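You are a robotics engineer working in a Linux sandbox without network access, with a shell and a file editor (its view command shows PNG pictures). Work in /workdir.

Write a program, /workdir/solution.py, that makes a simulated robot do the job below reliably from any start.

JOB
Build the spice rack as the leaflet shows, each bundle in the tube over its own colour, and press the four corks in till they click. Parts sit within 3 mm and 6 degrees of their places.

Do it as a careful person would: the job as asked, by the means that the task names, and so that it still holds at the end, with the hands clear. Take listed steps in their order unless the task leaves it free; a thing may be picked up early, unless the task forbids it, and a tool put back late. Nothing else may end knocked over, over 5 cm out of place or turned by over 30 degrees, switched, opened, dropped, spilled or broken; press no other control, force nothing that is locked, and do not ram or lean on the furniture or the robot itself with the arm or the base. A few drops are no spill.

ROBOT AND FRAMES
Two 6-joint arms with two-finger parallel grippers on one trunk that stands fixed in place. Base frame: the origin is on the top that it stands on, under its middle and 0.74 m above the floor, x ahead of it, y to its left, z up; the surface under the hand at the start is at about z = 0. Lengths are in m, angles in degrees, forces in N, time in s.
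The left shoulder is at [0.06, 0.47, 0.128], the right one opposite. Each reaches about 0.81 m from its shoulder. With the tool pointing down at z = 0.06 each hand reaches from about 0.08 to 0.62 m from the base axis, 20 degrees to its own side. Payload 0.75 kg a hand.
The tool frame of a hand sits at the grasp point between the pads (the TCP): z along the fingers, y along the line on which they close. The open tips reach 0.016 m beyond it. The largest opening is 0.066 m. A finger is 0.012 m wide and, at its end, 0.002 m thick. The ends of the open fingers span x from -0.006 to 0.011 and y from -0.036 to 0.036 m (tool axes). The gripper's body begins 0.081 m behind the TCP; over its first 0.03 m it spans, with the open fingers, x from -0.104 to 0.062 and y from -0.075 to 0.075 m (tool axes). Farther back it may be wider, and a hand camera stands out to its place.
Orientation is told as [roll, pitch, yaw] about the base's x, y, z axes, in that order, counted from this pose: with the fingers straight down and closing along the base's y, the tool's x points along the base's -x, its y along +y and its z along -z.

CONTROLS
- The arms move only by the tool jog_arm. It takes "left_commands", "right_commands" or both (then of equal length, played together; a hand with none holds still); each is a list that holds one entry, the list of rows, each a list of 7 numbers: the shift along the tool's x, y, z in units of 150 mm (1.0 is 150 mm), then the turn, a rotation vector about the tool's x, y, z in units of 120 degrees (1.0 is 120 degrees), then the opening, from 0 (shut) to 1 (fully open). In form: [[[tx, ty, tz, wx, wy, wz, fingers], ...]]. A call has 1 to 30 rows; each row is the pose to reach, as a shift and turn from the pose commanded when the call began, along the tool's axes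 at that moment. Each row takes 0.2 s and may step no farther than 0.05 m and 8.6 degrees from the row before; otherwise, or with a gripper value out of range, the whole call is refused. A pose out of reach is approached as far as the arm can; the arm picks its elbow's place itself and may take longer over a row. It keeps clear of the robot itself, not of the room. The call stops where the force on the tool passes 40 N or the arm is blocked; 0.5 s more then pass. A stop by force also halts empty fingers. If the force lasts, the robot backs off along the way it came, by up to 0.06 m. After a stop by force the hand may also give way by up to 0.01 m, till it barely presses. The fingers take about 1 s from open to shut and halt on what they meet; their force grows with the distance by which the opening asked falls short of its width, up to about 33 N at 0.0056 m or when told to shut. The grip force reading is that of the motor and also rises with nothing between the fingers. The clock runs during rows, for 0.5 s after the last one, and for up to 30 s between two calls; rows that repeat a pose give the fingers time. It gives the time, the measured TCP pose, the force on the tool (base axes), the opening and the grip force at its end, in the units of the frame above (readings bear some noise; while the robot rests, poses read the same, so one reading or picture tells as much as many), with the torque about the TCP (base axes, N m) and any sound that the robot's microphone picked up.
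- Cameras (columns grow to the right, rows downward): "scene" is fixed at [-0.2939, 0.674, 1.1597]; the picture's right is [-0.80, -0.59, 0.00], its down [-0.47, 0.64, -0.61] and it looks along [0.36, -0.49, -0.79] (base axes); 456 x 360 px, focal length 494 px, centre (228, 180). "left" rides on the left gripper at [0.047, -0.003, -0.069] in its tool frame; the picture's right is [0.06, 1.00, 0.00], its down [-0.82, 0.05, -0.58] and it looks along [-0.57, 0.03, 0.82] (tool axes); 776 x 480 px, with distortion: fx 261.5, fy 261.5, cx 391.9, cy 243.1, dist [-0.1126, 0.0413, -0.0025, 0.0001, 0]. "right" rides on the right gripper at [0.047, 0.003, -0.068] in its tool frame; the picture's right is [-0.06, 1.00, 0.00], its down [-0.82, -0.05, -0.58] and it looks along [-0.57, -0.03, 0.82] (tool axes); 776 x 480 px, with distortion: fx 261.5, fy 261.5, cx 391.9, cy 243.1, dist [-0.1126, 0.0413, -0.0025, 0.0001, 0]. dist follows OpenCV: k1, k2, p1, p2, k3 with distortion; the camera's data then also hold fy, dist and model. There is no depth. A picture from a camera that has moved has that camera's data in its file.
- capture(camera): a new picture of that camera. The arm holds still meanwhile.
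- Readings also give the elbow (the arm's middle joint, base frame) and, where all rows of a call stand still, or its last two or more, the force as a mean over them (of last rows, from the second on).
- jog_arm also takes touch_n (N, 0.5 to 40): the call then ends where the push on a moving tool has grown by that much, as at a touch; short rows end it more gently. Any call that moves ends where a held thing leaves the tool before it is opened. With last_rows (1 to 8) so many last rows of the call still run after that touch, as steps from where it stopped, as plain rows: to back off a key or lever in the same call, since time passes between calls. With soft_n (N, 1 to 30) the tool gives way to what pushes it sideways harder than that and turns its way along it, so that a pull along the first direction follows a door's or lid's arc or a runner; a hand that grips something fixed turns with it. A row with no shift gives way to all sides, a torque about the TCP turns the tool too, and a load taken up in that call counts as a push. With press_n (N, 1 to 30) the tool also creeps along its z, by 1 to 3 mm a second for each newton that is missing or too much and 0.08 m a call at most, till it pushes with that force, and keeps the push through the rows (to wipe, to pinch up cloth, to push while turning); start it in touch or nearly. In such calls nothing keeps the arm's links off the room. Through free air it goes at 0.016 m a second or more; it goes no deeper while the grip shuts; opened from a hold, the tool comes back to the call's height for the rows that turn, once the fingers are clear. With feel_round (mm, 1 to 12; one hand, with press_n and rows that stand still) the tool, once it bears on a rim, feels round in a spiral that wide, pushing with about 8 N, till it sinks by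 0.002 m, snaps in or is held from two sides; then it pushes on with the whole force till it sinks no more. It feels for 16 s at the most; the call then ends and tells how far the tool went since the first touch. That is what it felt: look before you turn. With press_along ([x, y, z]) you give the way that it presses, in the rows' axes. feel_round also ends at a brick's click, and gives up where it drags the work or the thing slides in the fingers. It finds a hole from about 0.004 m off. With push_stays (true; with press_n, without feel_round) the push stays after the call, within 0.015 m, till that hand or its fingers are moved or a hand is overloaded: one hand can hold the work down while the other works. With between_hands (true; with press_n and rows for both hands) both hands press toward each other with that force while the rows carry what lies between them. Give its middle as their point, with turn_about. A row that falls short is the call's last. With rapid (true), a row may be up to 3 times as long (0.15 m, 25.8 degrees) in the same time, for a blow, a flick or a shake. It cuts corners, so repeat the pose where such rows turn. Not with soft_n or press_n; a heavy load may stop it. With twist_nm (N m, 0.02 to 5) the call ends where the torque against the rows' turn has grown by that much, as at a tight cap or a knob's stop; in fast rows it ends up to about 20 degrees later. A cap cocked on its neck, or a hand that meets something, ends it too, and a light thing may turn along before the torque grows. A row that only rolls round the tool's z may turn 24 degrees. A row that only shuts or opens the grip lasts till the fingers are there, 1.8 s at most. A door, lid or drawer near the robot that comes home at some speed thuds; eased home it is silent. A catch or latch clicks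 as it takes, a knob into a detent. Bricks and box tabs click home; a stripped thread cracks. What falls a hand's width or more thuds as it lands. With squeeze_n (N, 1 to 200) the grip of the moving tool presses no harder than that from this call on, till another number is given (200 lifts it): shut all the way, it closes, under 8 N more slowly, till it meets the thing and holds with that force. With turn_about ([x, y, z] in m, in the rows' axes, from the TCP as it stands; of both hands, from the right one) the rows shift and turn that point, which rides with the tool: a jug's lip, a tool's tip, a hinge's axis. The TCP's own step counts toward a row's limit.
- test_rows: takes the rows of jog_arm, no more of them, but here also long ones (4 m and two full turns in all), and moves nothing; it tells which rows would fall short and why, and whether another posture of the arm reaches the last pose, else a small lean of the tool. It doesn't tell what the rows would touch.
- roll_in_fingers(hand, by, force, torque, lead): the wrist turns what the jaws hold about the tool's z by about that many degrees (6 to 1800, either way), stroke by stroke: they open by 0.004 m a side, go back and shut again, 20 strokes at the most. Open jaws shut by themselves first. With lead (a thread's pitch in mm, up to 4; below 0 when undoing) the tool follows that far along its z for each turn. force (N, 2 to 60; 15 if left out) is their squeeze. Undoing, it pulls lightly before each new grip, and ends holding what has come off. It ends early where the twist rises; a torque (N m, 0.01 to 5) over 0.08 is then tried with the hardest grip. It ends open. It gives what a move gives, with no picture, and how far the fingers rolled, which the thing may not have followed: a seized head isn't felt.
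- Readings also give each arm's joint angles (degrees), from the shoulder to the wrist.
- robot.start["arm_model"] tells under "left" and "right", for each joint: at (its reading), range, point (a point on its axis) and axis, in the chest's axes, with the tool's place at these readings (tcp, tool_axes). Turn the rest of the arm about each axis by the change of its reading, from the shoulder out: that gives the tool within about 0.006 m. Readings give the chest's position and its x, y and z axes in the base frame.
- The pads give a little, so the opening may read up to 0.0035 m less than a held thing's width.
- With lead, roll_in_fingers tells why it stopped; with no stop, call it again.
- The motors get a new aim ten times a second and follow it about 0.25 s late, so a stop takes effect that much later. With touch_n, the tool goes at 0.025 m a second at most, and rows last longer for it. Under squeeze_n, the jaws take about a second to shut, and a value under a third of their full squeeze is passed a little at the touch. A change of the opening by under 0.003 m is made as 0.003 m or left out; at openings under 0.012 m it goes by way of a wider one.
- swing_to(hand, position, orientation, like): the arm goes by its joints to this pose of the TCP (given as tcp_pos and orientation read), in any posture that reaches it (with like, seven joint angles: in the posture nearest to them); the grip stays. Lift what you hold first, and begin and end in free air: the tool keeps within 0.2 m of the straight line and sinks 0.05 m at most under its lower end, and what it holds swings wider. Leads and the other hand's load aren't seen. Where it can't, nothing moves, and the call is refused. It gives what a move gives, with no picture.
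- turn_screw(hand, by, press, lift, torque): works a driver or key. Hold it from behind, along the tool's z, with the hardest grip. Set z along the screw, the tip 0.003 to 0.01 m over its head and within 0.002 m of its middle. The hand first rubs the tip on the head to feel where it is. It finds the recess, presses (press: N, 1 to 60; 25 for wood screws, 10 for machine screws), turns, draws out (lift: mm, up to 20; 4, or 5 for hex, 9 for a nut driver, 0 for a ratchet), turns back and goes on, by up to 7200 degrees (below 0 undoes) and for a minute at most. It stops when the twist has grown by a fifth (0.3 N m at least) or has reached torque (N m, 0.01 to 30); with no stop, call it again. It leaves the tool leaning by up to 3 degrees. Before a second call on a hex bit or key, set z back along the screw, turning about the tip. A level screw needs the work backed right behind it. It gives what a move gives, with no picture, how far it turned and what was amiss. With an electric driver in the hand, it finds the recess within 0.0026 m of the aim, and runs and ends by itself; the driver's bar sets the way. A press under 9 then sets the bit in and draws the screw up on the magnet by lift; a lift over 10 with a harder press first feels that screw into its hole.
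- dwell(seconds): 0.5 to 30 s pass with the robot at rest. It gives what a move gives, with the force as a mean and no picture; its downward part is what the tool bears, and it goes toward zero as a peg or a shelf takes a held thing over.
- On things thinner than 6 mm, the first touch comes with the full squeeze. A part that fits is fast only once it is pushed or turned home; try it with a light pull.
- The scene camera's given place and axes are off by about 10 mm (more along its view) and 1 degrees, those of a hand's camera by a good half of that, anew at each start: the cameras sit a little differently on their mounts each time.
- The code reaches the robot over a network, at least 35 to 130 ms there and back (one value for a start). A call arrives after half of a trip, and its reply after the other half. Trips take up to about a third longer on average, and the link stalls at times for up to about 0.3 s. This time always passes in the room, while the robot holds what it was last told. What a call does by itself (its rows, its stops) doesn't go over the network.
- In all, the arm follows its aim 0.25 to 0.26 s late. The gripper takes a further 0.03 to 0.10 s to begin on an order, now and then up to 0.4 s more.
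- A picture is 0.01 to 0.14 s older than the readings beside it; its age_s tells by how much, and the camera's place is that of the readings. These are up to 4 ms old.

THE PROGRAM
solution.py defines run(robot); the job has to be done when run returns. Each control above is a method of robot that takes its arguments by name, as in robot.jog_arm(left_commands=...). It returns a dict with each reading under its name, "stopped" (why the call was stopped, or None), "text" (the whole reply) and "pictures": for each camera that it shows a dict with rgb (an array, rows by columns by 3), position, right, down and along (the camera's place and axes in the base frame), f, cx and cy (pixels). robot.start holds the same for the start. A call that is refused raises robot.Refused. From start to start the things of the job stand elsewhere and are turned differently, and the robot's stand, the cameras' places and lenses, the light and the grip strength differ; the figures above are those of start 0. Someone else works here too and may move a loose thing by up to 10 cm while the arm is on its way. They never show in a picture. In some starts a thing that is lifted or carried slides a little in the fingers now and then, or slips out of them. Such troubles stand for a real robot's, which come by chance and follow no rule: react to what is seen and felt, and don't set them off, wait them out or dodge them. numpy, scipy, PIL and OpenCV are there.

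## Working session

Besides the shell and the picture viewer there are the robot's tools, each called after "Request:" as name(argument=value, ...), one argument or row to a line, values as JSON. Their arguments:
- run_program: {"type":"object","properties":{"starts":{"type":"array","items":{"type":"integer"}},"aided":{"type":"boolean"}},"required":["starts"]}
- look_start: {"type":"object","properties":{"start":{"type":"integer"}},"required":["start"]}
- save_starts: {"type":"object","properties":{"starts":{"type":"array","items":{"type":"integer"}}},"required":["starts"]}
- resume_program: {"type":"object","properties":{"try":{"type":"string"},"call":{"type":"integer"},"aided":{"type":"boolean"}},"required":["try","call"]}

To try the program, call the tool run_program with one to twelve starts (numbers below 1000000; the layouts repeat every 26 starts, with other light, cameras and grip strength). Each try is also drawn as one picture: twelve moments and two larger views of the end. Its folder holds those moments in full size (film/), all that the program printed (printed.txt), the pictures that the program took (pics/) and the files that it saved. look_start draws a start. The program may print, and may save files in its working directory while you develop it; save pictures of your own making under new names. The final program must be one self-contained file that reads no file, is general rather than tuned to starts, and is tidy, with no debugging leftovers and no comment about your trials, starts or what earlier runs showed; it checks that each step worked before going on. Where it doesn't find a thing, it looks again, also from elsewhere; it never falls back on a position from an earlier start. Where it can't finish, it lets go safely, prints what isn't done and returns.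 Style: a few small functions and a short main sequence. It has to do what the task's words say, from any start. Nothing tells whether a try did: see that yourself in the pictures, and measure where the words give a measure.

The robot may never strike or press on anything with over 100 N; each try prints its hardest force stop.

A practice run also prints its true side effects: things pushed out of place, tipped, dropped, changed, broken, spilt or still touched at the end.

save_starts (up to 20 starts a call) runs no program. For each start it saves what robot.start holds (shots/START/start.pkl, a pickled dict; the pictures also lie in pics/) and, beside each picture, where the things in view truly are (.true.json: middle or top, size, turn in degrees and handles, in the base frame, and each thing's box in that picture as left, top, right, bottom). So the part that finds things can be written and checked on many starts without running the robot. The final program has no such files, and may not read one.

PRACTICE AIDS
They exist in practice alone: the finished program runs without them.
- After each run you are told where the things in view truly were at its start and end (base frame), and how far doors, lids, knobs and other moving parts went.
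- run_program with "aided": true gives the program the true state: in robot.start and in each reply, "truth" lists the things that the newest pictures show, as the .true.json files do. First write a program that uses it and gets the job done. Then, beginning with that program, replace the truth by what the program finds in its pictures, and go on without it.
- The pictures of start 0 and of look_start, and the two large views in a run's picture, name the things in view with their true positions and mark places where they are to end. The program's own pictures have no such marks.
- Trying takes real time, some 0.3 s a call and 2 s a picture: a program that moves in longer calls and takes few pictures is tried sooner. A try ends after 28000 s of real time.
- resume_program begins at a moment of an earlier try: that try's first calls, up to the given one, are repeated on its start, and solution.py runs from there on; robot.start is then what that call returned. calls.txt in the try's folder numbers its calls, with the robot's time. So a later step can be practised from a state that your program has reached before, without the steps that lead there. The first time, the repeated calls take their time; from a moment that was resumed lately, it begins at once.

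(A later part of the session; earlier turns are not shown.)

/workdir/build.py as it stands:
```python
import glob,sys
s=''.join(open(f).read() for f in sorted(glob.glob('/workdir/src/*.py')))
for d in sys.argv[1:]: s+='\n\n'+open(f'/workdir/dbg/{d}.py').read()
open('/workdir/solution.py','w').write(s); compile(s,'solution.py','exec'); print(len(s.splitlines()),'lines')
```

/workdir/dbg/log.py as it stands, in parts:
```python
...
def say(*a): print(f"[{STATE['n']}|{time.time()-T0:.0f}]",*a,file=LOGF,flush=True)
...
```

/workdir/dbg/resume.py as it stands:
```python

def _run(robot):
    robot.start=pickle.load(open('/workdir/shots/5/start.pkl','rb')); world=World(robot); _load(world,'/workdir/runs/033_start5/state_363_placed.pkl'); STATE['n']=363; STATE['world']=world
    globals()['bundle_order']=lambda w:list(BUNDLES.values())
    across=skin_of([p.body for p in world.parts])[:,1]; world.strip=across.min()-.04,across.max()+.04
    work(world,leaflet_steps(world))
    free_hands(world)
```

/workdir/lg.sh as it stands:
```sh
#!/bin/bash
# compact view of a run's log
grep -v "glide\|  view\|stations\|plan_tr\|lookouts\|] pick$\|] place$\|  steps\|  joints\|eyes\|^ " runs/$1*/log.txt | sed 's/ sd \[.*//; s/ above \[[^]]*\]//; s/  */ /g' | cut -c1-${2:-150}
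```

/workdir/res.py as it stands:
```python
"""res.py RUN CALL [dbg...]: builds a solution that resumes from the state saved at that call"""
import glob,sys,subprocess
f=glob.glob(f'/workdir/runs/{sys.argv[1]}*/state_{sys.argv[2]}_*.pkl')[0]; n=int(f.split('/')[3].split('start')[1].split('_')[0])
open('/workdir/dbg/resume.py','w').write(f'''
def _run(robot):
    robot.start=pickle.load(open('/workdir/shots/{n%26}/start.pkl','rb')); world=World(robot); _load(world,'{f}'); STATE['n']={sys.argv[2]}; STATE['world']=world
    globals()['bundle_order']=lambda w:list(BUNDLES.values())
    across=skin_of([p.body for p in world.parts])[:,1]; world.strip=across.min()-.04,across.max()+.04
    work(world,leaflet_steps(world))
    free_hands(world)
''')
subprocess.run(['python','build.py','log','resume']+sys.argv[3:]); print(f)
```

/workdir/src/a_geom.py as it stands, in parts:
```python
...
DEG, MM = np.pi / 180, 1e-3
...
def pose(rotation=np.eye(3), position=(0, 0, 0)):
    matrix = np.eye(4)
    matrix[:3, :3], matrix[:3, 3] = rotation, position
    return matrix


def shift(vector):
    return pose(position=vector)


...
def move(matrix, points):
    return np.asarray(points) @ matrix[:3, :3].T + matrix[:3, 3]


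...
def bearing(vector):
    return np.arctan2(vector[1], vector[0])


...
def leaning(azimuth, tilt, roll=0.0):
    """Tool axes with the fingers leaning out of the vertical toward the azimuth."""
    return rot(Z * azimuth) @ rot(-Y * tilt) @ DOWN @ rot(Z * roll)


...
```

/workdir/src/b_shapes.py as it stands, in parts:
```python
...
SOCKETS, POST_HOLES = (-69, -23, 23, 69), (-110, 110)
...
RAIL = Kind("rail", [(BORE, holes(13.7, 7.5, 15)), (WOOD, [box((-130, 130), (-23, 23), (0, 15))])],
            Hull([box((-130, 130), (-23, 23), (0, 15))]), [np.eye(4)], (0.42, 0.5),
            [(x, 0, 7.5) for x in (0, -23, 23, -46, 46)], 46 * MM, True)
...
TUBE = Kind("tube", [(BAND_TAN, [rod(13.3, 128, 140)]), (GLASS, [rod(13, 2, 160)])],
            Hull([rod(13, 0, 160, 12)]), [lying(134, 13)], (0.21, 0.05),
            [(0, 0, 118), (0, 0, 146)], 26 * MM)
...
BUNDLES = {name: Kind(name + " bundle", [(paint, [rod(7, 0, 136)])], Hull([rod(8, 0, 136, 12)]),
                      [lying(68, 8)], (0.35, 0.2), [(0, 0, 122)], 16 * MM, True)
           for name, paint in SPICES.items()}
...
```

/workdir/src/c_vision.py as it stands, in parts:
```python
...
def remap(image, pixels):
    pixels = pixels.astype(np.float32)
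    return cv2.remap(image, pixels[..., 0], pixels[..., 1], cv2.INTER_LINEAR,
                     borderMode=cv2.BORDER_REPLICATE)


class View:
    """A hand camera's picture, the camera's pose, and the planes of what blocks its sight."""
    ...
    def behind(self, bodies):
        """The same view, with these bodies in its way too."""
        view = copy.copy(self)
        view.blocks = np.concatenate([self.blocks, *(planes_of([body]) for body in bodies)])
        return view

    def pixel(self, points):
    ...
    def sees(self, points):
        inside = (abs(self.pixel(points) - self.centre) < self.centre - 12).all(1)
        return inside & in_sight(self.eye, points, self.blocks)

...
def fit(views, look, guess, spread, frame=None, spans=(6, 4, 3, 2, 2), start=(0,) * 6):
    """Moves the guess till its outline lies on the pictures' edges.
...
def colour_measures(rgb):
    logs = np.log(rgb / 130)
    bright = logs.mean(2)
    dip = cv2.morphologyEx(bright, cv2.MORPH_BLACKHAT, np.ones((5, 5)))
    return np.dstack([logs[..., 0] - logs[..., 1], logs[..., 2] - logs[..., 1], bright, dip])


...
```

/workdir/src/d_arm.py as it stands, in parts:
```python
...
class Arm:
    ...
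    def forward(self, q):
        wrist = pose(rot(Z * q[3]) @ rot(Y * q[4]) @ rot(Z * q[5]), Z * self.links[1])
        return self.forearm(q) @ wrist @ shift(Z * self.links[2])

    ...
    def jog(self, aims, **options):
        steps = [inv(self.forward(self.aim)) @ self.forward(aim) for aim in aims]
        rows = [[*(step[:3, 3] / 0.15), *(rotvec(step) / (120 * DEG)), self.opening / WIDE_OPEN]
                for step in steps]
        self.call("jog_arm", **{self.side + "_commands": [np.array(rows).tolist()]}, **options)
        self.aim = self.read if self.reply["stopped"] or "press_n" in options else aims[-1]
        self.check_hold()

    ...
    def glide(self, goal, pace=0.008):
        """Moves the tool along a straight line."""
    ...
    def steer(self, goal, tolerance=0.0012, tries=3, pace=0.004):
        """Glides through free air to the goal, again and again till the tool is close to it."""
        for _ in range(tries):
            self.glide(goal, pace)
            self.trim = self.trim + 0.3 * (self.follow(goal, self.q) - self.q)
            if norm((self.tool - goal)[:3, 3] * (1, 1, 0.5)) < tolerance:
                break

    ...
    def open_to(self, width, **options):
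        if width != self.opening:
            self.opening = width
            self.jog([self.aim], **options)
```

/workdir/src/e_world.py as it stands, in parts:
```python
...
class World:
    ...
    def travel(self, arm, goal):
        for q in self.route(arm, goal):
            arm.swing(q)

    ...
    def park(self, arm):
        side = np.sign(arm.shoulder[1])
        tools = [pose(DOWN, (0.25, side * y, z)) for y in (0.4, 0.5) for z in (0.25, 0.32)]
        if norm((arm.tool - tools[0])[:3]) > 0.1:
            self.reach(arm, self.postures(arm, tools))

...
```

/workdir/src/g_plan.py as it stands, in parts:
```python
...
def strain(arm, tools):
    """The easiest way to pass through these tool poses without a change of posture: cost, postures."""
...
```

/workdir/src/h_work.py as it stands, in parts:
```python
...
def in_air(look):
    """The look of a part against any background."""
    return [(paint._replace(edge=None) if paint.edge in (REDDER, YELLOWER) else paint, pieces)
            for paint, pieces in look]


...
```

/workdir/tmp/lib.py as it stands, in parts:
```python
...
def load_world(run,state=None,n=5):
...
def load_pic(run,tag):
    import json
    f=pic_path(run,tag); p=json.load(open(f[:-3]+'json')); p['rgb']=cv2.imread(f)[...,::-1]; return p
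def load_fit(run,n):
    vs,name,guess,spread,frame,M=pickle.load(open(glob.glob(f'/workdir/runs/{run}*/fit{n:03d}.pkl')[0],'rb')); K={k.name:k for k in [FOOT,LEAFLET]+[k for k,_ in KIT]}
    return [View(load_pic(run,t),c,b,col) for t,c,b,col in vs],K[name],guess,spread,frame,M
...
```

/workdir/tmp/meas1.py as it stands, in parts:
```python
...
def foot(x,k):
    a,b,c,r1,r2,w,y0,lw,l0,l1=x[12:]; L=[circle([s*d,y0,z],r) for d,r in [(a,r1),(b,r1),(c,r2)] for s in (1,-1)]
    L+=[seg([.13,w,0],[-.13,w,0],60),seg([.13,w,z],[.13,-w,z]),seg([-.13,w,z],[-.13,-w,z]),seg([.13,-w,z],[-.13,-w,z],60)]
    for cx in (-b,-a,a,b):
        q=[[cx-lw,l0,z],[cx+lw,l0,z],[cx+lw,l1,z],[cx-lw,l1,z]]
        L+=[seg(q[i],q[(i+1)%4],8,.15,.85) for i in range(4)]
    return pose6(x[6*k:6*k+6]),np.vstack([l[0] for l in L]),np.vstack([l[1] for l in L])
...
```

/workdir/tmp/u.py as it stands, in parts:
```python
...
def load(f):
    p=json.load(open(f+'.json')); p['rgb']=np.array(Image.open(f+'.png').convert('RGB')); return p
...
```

```bash
cd /workdir; grep "foot301" runs/034_start5/log.txt | cut -c1-330 | head -2; ./lg.sh 034 | grep -v " foot [01]\.\|REFUSED" | sed -n '72,200p' | grep -v "foot301\|survey" | cut -c1-150 | awk 'NR>9' | head -60
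```

```text
[421|389] foot301,-24 leaf595,-29 rail301,-24 post301,85 post303,-134 tube302,-47 tube300,44 tube300,-2 cork407,51 cork493,-338 cork324,-427 cork90,-81 vani199,-327 cinn382,-199 lemo390,-236 veti388,-334 tube206,-248
[737|1008] foot301,-24 leaf595,-29 rail301,-24 post301,85 post303,-134 tube302,-47 tube300,44 tube300,-2 vani299,45 cinn301,-1 lemo300,-45 veti302,-93 tube302,-93 cork493,-338 cork407,51 cork323,-425
[889|1277] fit#100 tube 0.01 d [ 0.8 -0.9 -0. ] [-0.2 -0.1 0. ] 
[889|1277] TROUBLE the tube is no longer where it stood
[941|1346] plan cork 69 right cost 2.4 open 45 from [ 493.6 -338.5 14. ] toolz [ 1.9 1.8 -9.7] toolx [-7.1 -6.5 -2.6] grip [ 0.6 2. 28.7]
[944|1356] fit#103 cork 0.89 d [ 0.1 -0.2 -0.1] [-0. 0. -0.1] 
[958|1376] fit#106 cork 0.96 d [-1. -0.5 -0.3] [ 0.5 -0.4 -0. ] 96
[958|1376] fit#107 tube 0.47 d [ 0. -0.1 0.6] [-0.1 -0.1 0. ] 
[961|1388] PECK cork 10 True [ 0.6 -1. -7.2]
[962|1390] LOWER True [ 0.7 0.1 -0.4]
[966|1400] fit#110 cork 0.87 d [-0.1 -0.2 -0. ] [ 0. 0.1 -0.1] 73 87
[972|1408] fit#113 cork 0.83 d [ 0. -0.7 1.2] [ 0.7 -0.3 -0. ] 
[972|1411] plan cork -23 right cost 2.6 open 45 from [ 317.4 -427.2 14.1] toolz [ 2.3 1.2 -9.7] toolx [8.6 4.4 2.6] grip [ 2. 0.4 28.7]
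[979|1422] fit#114 cork 1.00 d [-0.1 -0.1 -0.1] [-0. 0. 0.1] 
[992|1442] fit#117 cork 0.90 d [-1.8 -1.1 -1. ] [ 0.2 -1.8 -0. ] 90
[992|1442] fit#118 tube 0.41 d [0.4 0.3 1. ] [0. 0.2 0. ] 
[995|1450] PECK cork 10 False [-0.5 0.8 -0.8]
[1000|1458] fit#121 cork 0.76 d [-0.6 -0.5 -1. ] [-0.2 0.1 0.1] 76
[1000|1458] fit#122 tube 0.49 d [0.2 0.2 0.8] [-0. -0. 0.] 
[1002|1466] PECK cork 10 True [-0.9 -1. -2.7]
[1003|1468] LOWER True [ 0.4 -0.9 -2.4]
[1007|1476] fit#125 cork 0.76 d [0.8 0.4 0.3] [-0. -0. 0.] 76
[1013|1483] fit#128 cork 0.91 d [-0.9 -0.2 0.6] [-0.6 -0.6 0.1] 
[1013|1484] plan cork -69 left cost 5.3 open 45 from [406.7 51.1 14. ] toolz [ -0. 0. -10.] toolx [-7.4 -6.7 0. ] grip [-0. 0. 29.]
[1018|1490] fit#129 cork 0.99 d [ 0.1 0.3 -0.1] [-0. -0. 0.] 
[1034|1513] fit#132 cork 0.77 d [1.8 1.3 0.5] [-0. -0.1 0. ] 77
[1034|1513] fit#133 tube 0.49 d [ 1.6 1.5 -0.1] [ 0.1 -0.2 0. ] 
[1037|1525] PECK cork 10 True [ 0.9 1.2 -2.6]
[1038|1528] LOWER True [-0.1 -1. -0. ]
[1044|1547] fit#136 cork 0.93 d [ 0.5 0.5 -0.8] [-0.3 0.4 0. ] 93
[1052|1556] fit#139 cork 0.89 d [ 0.9 -0.2 1. ] [-1.1 -0. -0.1] 
[1098|1607] plan cork 23 left cost 3.1 open 45 from [ 89.4 -80.7 14.1] toolz [-0.4 -5. -8.7] toolx [-0.6 -8.6 5. ] grip [ 3.8 -1.4 27.9]
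[1105|1617] fit#142 cork 0.30 d [ 2.1 -1. 0. ] [ 0. 0. -0.] 
[1105|1617] TROUBLE the cork is no longer where it lay
[1150|1671] plan cork 23 right cost 3.0 open 45 from [ 89.6 -81.6 14. ] toolz [ 0.5 5. -8.7] toolx [0.8 8.6 5. ] grip [ 2.4 3.2 27.9]
[1154|1678] fit#145 cork 0.27 d [ 0.8 1.9 -0. ] [-0. 0. -0.] 
[1154|1678] TROUBLE the cork is no longer where it lay
[1240|1786] plan cork 23 right cost 3.6 open 45 from [ 89.7 -81.1 14. ] toolz [ -0. -0. -10.] toolx [-5.5 -8.3 0. ] grip [ 0. -0. 29.]
[1243|1792] fit#150 cork 0.29 d [ 0.2 1.6 -0. ] [-0. 0. 0.] 
[1243|1792] TROUBLE the cork is no longer where it lay
[1370|1952] Traceback (most recent call last):
<run_path>.Trouble: no cork can be taken
```

View /workdir/runs/034_start5/film.png

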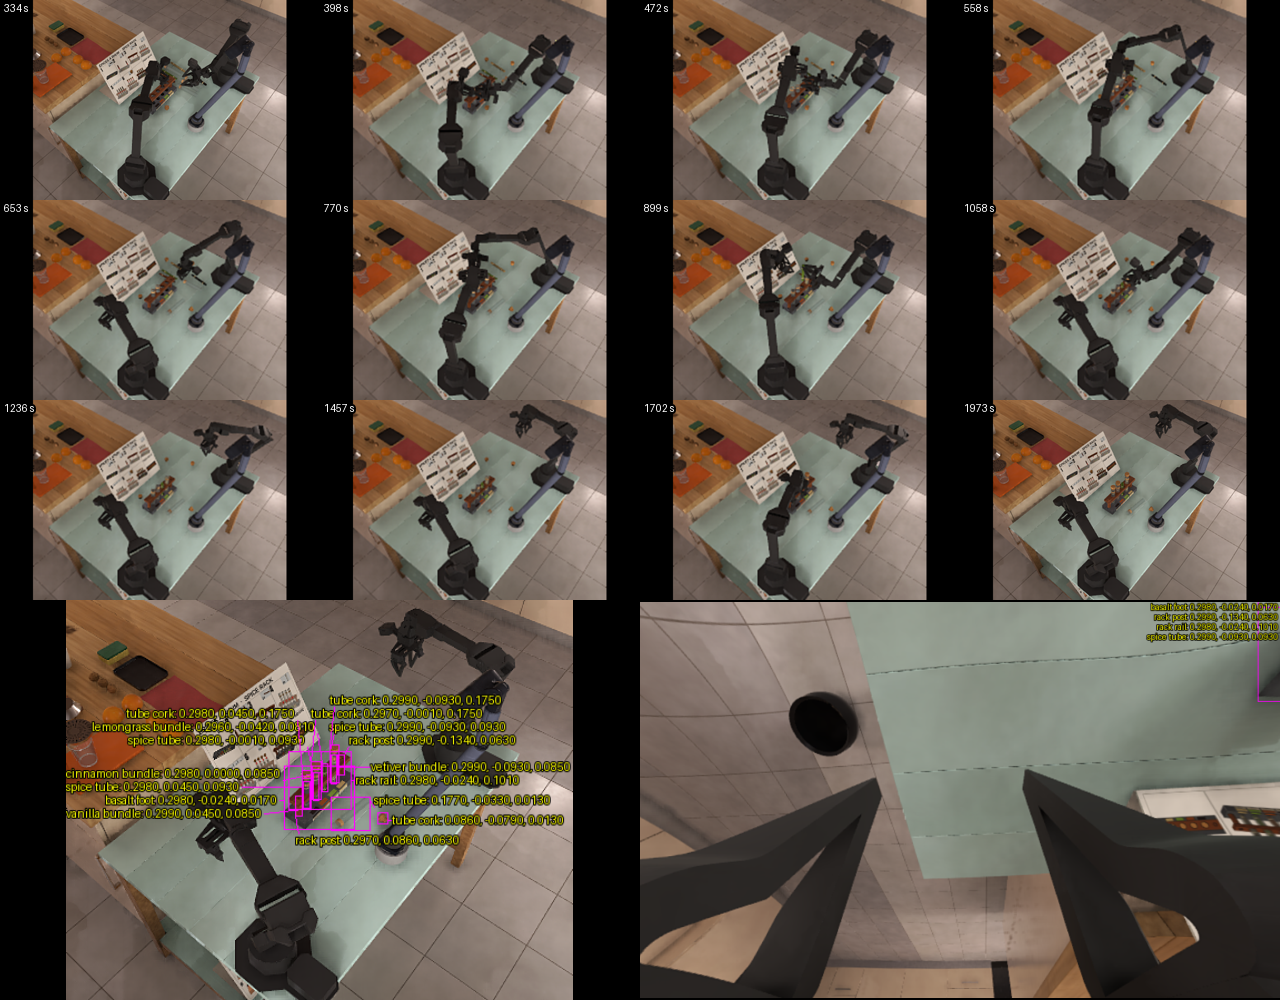

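```bash
cd /workdir; cat > dbg/stiff.py <<'E'
def work(world,steps):
    data=[]; K=np.array([43,265,227,10,37,10.])
    for arm,x,tilt in((world.arms[1],46,0),(world.arms[0],-46,20*DEG)):
        world.park(arm.partner)
        spot=move(world.foot.pose,np.array([x,28,33])*MM)
        axes=leaning(bearing(spot-arm.shoulder),tilt); tool=pose(axes,spot-axes[:,2]*.016)
        world.travel(arm,strain(arm,[shift(Z*.06)@tool,tool])[1][0]); arm.open_to(0,squeeze_n=200)
        arm.steer(shift(Z*.006)@tool); arm.glide(shift(-Z*.004)@tool,.002)
        q=arm.q; base=arm.aim
        tip=lambda q:move(arm.forward(q),Z*.016)
        J=np.transpose([(tip(q+d)-tip(q))*1e5 for d in np.eye(6)/1e5])
        for F in([0,0,-5],[0,0,-10],[0,0,-15],[0,0,-20],[3,0,-20],[0,3,-20],[-3,0,-20],[0,-3,-20],[0,0,-25],[0,0,-30],[0,0,-15],[0,0,0]):
            goal=base+J.T@F/K
            arm.jog(list(np.linspace(arm.aim,goal,5)[1:])+[goal]*2)
            r=arm.reply; data.append((arm.side,arm.aim,arm.read,arm.errors,r[arm.side+'_force'],r[arm.side+'_wrist_torque']))
            say('PUSH',F,r[arm.side+'_force'],r[arm.side+'_wrist_torque'],'tip',(tip(arm.q)-tip(q))*1000,'dq',(arm.q-q)/DEG,r['stopped'])
        say(list(r.keys()),r['text'][-300:])
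        arm.glide(shift(Z*.06)@tool)
    pickle.dump(data,open('stiff.pkl','wb'))
E
python res.py 018 92 stiff; cd tmp; cat > a.py <<'E'
from lib import *
w=load_world('034',666); F=w.foot.pose
names=dict(zip(SOCKETS,BUNDLES.values()))
for n,present in((14,()),(33,(-69,)),(44,(-69,69)),(55,(-69,69,23)),(74,SOCKETS)):
    vs,k,g,sp,fr,M=load_fit('034',n); s=f'{n} '
    for x in SOCKETS:
        k=names[x]; P=F@shift(np.array([x,0,17])*MM); T=F@shift(np.array([x,0,13])*MM)
        V=[View(load_pic('034',t),c,b[:8],col).behind([w.foot.body,w.built[RAIL,0].body]) for t,c,b,col in pickle.load(open(glob.glob(f'/workdir/runs/034*/fit{n:03d}.pkl')[0],'rb'))[0]]
        f=fit(V,in_air(k.look),P,(2,2,2,2,2,1),shift(move(P,Z*.068))); f2=fit(V,k.look,P,(2,2,2,2,2,1),shift(move(P,Z*.068)))
        ft=fit(V,TUBE.look,T,(2,2,2,1,1,1),shift(move(T,Z*.134)))
        pts=move(P,np.outer(np.r_[np.linspace(.03,.07,8),np.linspace(.095,.12,8)],Z))
        cols=np.vstack([colour_measures(remap(v.rgb,v.pixel(pts)[None]))[0][v.sees(pts)] for v in V])
        s+=f"| {'IN ' if x in present else 'out'} {f.score:.2f} {f2.score:.2f} t{ft.score:.2f} "+('%.2f,%.2f,%.1f '%tuple(np.median(cols,0)[:3]) if len(cols) else '')
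    print(s)
E
python a.py
```

```text
1547 lines
/workdir/runs/018_start5/state_92_survey.pkl
14 | out 0.00 0.00 t0.00 | out 0.35 0.03 t0.38 | out 0.14 0.03 t0.07 0.67,-0.39,-1.0 | out 0.36 0.11 t0.34 0.27,-0.06,-0.4 
33 | IN  0.30 0.30 t0.37 0.30,-0.21,-0.3 | out 0.29 0.06 t0.32 0.25,-0.09,-0.3 | out 0.32 0.10 t0.10 0.47,-0.17,-0.7 | out 0.47 0.06 t0.43 0.22,0.00,-0.4 
44 | IN  0.00 0.00 t0.00 | out 0.00 0.00 t0.00 | out 0.20 0.16 t0.02 | IN  0.45 0.21 t0.39 0.30,-0.24,-0.2 
55 | IN  0.00 0.00 t0.12 | out 0.48 0.15 t0.35 0.29,-0.19,-0.2 | IN  0.55 0.32 t0.14 -0.05,-0.77,-0.9 | IN  0.45 0.19 t0.52 0.26,-0.23,-0.1 
74 | IN  0.25 0.25 t0.31 | IN  0.38 0.11 t0.47 0.29,-0.19,-0.3 | IN  0.59 0.21 t0.15 0.00,-0.31,-0.7 | IN  0.41 0.21 t0.54 0.21,-0.18,-0.3 
```

Request:
resume_program(
  try="018_start5",
  call=92,
  aided=true,
)

```text
start 5: the program ran to its end; ended at 222 s after 36 calls; force stops 3, the hardest at 40 N; side effects: none; picture: runs/035_start5/film.png
truly, at the start (base frame, m): basalt foot middle [0.298, -0.024, 0.017], turned -90.0 degrees; rack post middle [0.222, 0.263, 0.011], turned 19.0 degrees; rack post middle [0.231, -0.408, 0.011], turned -127.0 degrees; rack rail middle [0.328, 0.302, 0.008], turned 78.0 degrees; spice tube middle [0.215, -0.28, 0.013], turned 90.0 degrees; spice tube middle [0.215, -0.24, 0.013], turned 90.0 degrees; spice tube middle [0.2, -0.191, 0.013], turned 92.0 degrees; spice tube middle [0.395, -0.28, 0.013], turned 90.0 degrees; vanilla bundle middle [0.194, -0.326, 0.008], turned 82.0 degrees; cinnamon bundle middle [0.378, -0.2, 0.008], turned 91.0 degrees; lemongrass bundle middle [0.385, -0.236, 0.008], turned 88.0 degrees; vetiver bundle middle [0.384, -0.334, 0.008], turned 85.0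 degrees; tube cork middle [0.32, -0.427, 0.013], turned 164.0 degrees; tube cork middle [0.49, -0.339, 0.013], turned 28.0 degrees; tube cork middle [0.404, 0.051, 0.013], turned 105.0 degrees; tube cork middle [0.213, 0.012, 0.013], turned -54.0 degrees
truly, at the end (base frame, m): basalt foot middle [0.298, -0.024, 0.017], turned -90.0 degrees; rack post middle [0.222, 0.263, 0.011], turned 19.0 degrees; rack post middle [0.231, -0.408, 0.011], turned -127.0 degrees; rack rail middle [0.328, 0.302, 0.008], turned 78.0 degrees; spice tube middle [0.215, -0.28, 0.013], turned 90.0 degrees; spice tube middle [0.215, -0.24, 0.013], turned 90.0 degrees; spice tube middle [0.2, -0.191, 0.013], turned 92.0 degrees; spice tube middle [0.395, -0.28, 0.013], turned 90.0 degrees; vanilla bundle middle [0.194, -0.326, 0.008], turned 82.0 degrees; cinnamon bundle middle [0.378, -0.2, 0.008], turned 91.0 degrees; lemongrass bundle middle [0.385, -0.236, 0.008], turned 88.0 degrees; vetiver bundle middle [0.384, -0.334, 0.008], turned 85.0 degrees; tube cork middle [0.32, -0.427, 0.013], turned 164.0 degrees; tube cork middle [0.49, -0.339, 0.013], turned 28.0 degrees; tube cork middle [0.404, 0.051, 0.013], turned 105.0 degrees; tube cork middle [0.213, 0.012, 0.013], turned -54.0 degrees
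```

```bash
cd /workdir && ls && wc -l src/*.py dbg/*.py && grep PUSH runs/035_start5/log.txt | head -60
```

```text
build.py
dbg
dev
lg.sh
pics
res.py
runs
shots
solution.py
src
start0
tmp
  142 src/a_geom.py
  101 src/b_shapes.py
  221 src/c_vision.py
  208 src/d_arm.py
  101 src/e_world.py
  174 src/f_survey.py
  159 src/g_plan.py
  235 src/h_work.py
   75 src/i_job.py
   15 dbg/bands.py
   20 dbg/cal.py
   22 dbg/cal2.py
   33 dbg/feel.py
   99 dbg/log.py
    1 dbg/n1.py
    1 dbg/n10.py
    1 dbg/n2.py
    1 dbg/n4.py
   27 dbg/peck.py
   12 dbg/probe.py
    7 dbg/resume.py
   19 dbg/stiff.py
   13 dbg/wander.py
 1687 total
[97|100] PUSH [0, 0, -5] [0.7, 4.4, 19.8] [-0.61, 0.26, -0.01] tip [0. 0. 0.] dq [-0.  -0.1  0.1  0.  -0.1 -0. ] None
[98|101] PUSH [0, 0, -10] [4.8, 7.0, 22.8] [-0.45, 0.31, -0.02] tip [ 0.1 -0.   0. ] dq [-0.1 -0.1  0.2  0.1 -0.3 -0.1] None
[99|103] PUSH [0, 0, -15] [2.9, 4.7, 25.9] [-0.29, 0.26, 0.0] tip [0.1 0.  0.1] dq [-0.2 -0.3  0.4  0.5 -0.5 -0.5] None
[100|104] PUSH [0, 0, -20] [2.8, 6.0, 29.6] [-0.31, 0.2, 0.03] tip [ 0.1 -0.1  0.1] dq [-0.1 -0.3  0.5  0.2 -0.6 -0.3] None
[101|106] PUSH [3, 0, -20] [-3.7, 15.3, 35.8] [-0.29, 0.71, -0.2] tip [0.2 0.1 0. ] dq [ 0.  -0.3  0.5 -0.1 -0.7 -0.1] None
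[102|108] PUSH [0, 3, -20] [7.4, -3.9, 29.7] [-0.71, 0.05, 0.24] tip [-0.  -0.2  0.1] dq [-0.2 -0.4  0.6  0.5 -0.7 -0.4] None
[103|109] PUSH [-3, 0, -20] [12.7, -1.1, 25.1] [-0.18, -0.45, 0.26] tip [ 0.  -0.3  0.1] dq [-0.3 -0.4  0.7  0.8 -0.8 -0.6] None
[104|111] PUSH [0, -3, -20] [-4.2, 9.5, 25.8] [0.42, 0.0, -0.12] tip [0.2 0.  0.1] dq [-0.  -0.3  0.6  0.  -0.7 -0.1] None
[105|112] PUSH [0, 0, -25] [4.9, 7.7, 33.1] [-0.33, 0.05, 0.05] tip [ 0.1 -0.1  0.1] dq [-0.1 -0.3  0.6  0.1 -0.7 -0.1] None
[106|113] PUSH [0, 0, -30] [4.5, 7.3, 4.6] [-0.34, 0.24, -0.01] tip [-0.4  0.3  0. ] dq [-0.  -0.3  0.6  0.2 -0.7 -0.1] stopped in row 3 (right hand): the force on the tool passed its limit at 40 N (the readings are from after the stop); the commanded pose is now the measured one
[107|115] PUSH [0, 0, -15] [-5.2, -5.0, 13.7] [0.26, -0.28, -0.02] tip [-0.4  0.3  0.1] dq [-0.  -0.3  0.6  0.1 -0.7 -0.1] None
[108|116] PUSH [0, 0, 0] [-7.0, -10.6, -2.5] [0.37, -0.15, -0.02] tip [0.2 0.1 1.2] dq [ 0.  -0.3  0.2 -0.1 -0.3 -0. ] None
[115|126] PUSH [0, 0, -5] [-2.6, 1.4, 18.4] [0.29, 0.12, 0.0] tip [ 0.  -0.  -0.1] dq [ 0.  -0.   0.1 -0.2 -0.2  0.2] None
[116|127] PUSH [0, 0, -10] [4.8, -10.3, 24.9] [0.41, 0.32, 0.06] tip [ 0.  -0.  -0.1] dq [ 0.  -0.   0.1 -0.2 -0.2  0.2] None
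[117|129] PUSH [0, 0, -15] [8.6, -18.3, 28.1] [0.37, 0.2, 0.04] tip [ 0.   0.  -0.1] dq [ 0.1 -0.1  0.2 -0.3 -0.3  0.3] None
[118|131] PUSH [0, 0, -20] [6.5, -12.3, 24.7] [-0.36, -0.14, 0.05] tip [ 0.   0.  -0.1] dq [ 0.1 -0.1  0.2 -0.3 -0.3  0.3] None
[119|132] PUSH [3, 0, -20] [-4.3, -13.4, 27.8] [-0.25, 0.43, 0.12] tip [-0.1  0.2  0. ] dq [ 0.  -0.1  0.3 -0.1 -0.3  0. ] None
[120|134] PUSH [0, 3, -20] [0.1, -13.5, 25.2] [-0.91, -0.11, 0.14] tip [-0.4  0.9 -0. ] dq [ 0.  -0.2  0.3 -0.  -0.1  0.3] None
[121|135] PUSH [-3, 0, -20] [-0.8, 1.0, 0.4] [0.13, 0.12, 0.04] tip [-2.   0.4  0.2] dq [-0.1 -0.2  0.3 -0.4  0.   0.4] stopped in row 6 (left hand): the force on the tool passed its limit at 40 N (the readings are from after the stop); the commanded pose is now the measured one
[122|137] PUSH [0, -3, -20] [7.8, -2.2, 20.5] [-0.14, -0.15, -0.01] tip [-2.1  0.4  0.1] dq [ 0.1 -0.3  0.5 -1.1 -0.3  0.6] None
[123|139] PUSH [0, 0, -25] [6.1, -13.0, 22.1] [-0.82, -0.15, 0.1] tip [-2.4  0.8  0.2] dq [ 0.2 -0.3  0.5 -1.2 -0.2  0.9] None
[124|140] PUSH [0, 0, -30] [0.4, 1.1, 2.6] [-0.01, 0.12, 0.03] tip [-2.2  1.1 -0. ] dq [ 0.1 -0.3  0.6 -0.9 -0.2  0.4] stopped in row 6 (left hand): the force on the tool passed its limit at 40 N (the readings are from after the stop); the commanded pose is now the measured one
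[125|142] PUSH [0, 0, -15] [1.5, -6.2, 16.7] [-0.08, 0.19, 0.07] tip [-2.1  1.2 -0.1] dq [ 0.1 -0.3  0.5 -0.7 -0.1  0.3] None
[126|144] PUSH [0, 0, 0] [-7.4, 9.7, 2.8] [0.39, 0.25, 0.04] tip [-1.   0.3  0.1] dq [ 0.2 -0.2  0.3 -0.9 -0.3  1.2] None
```

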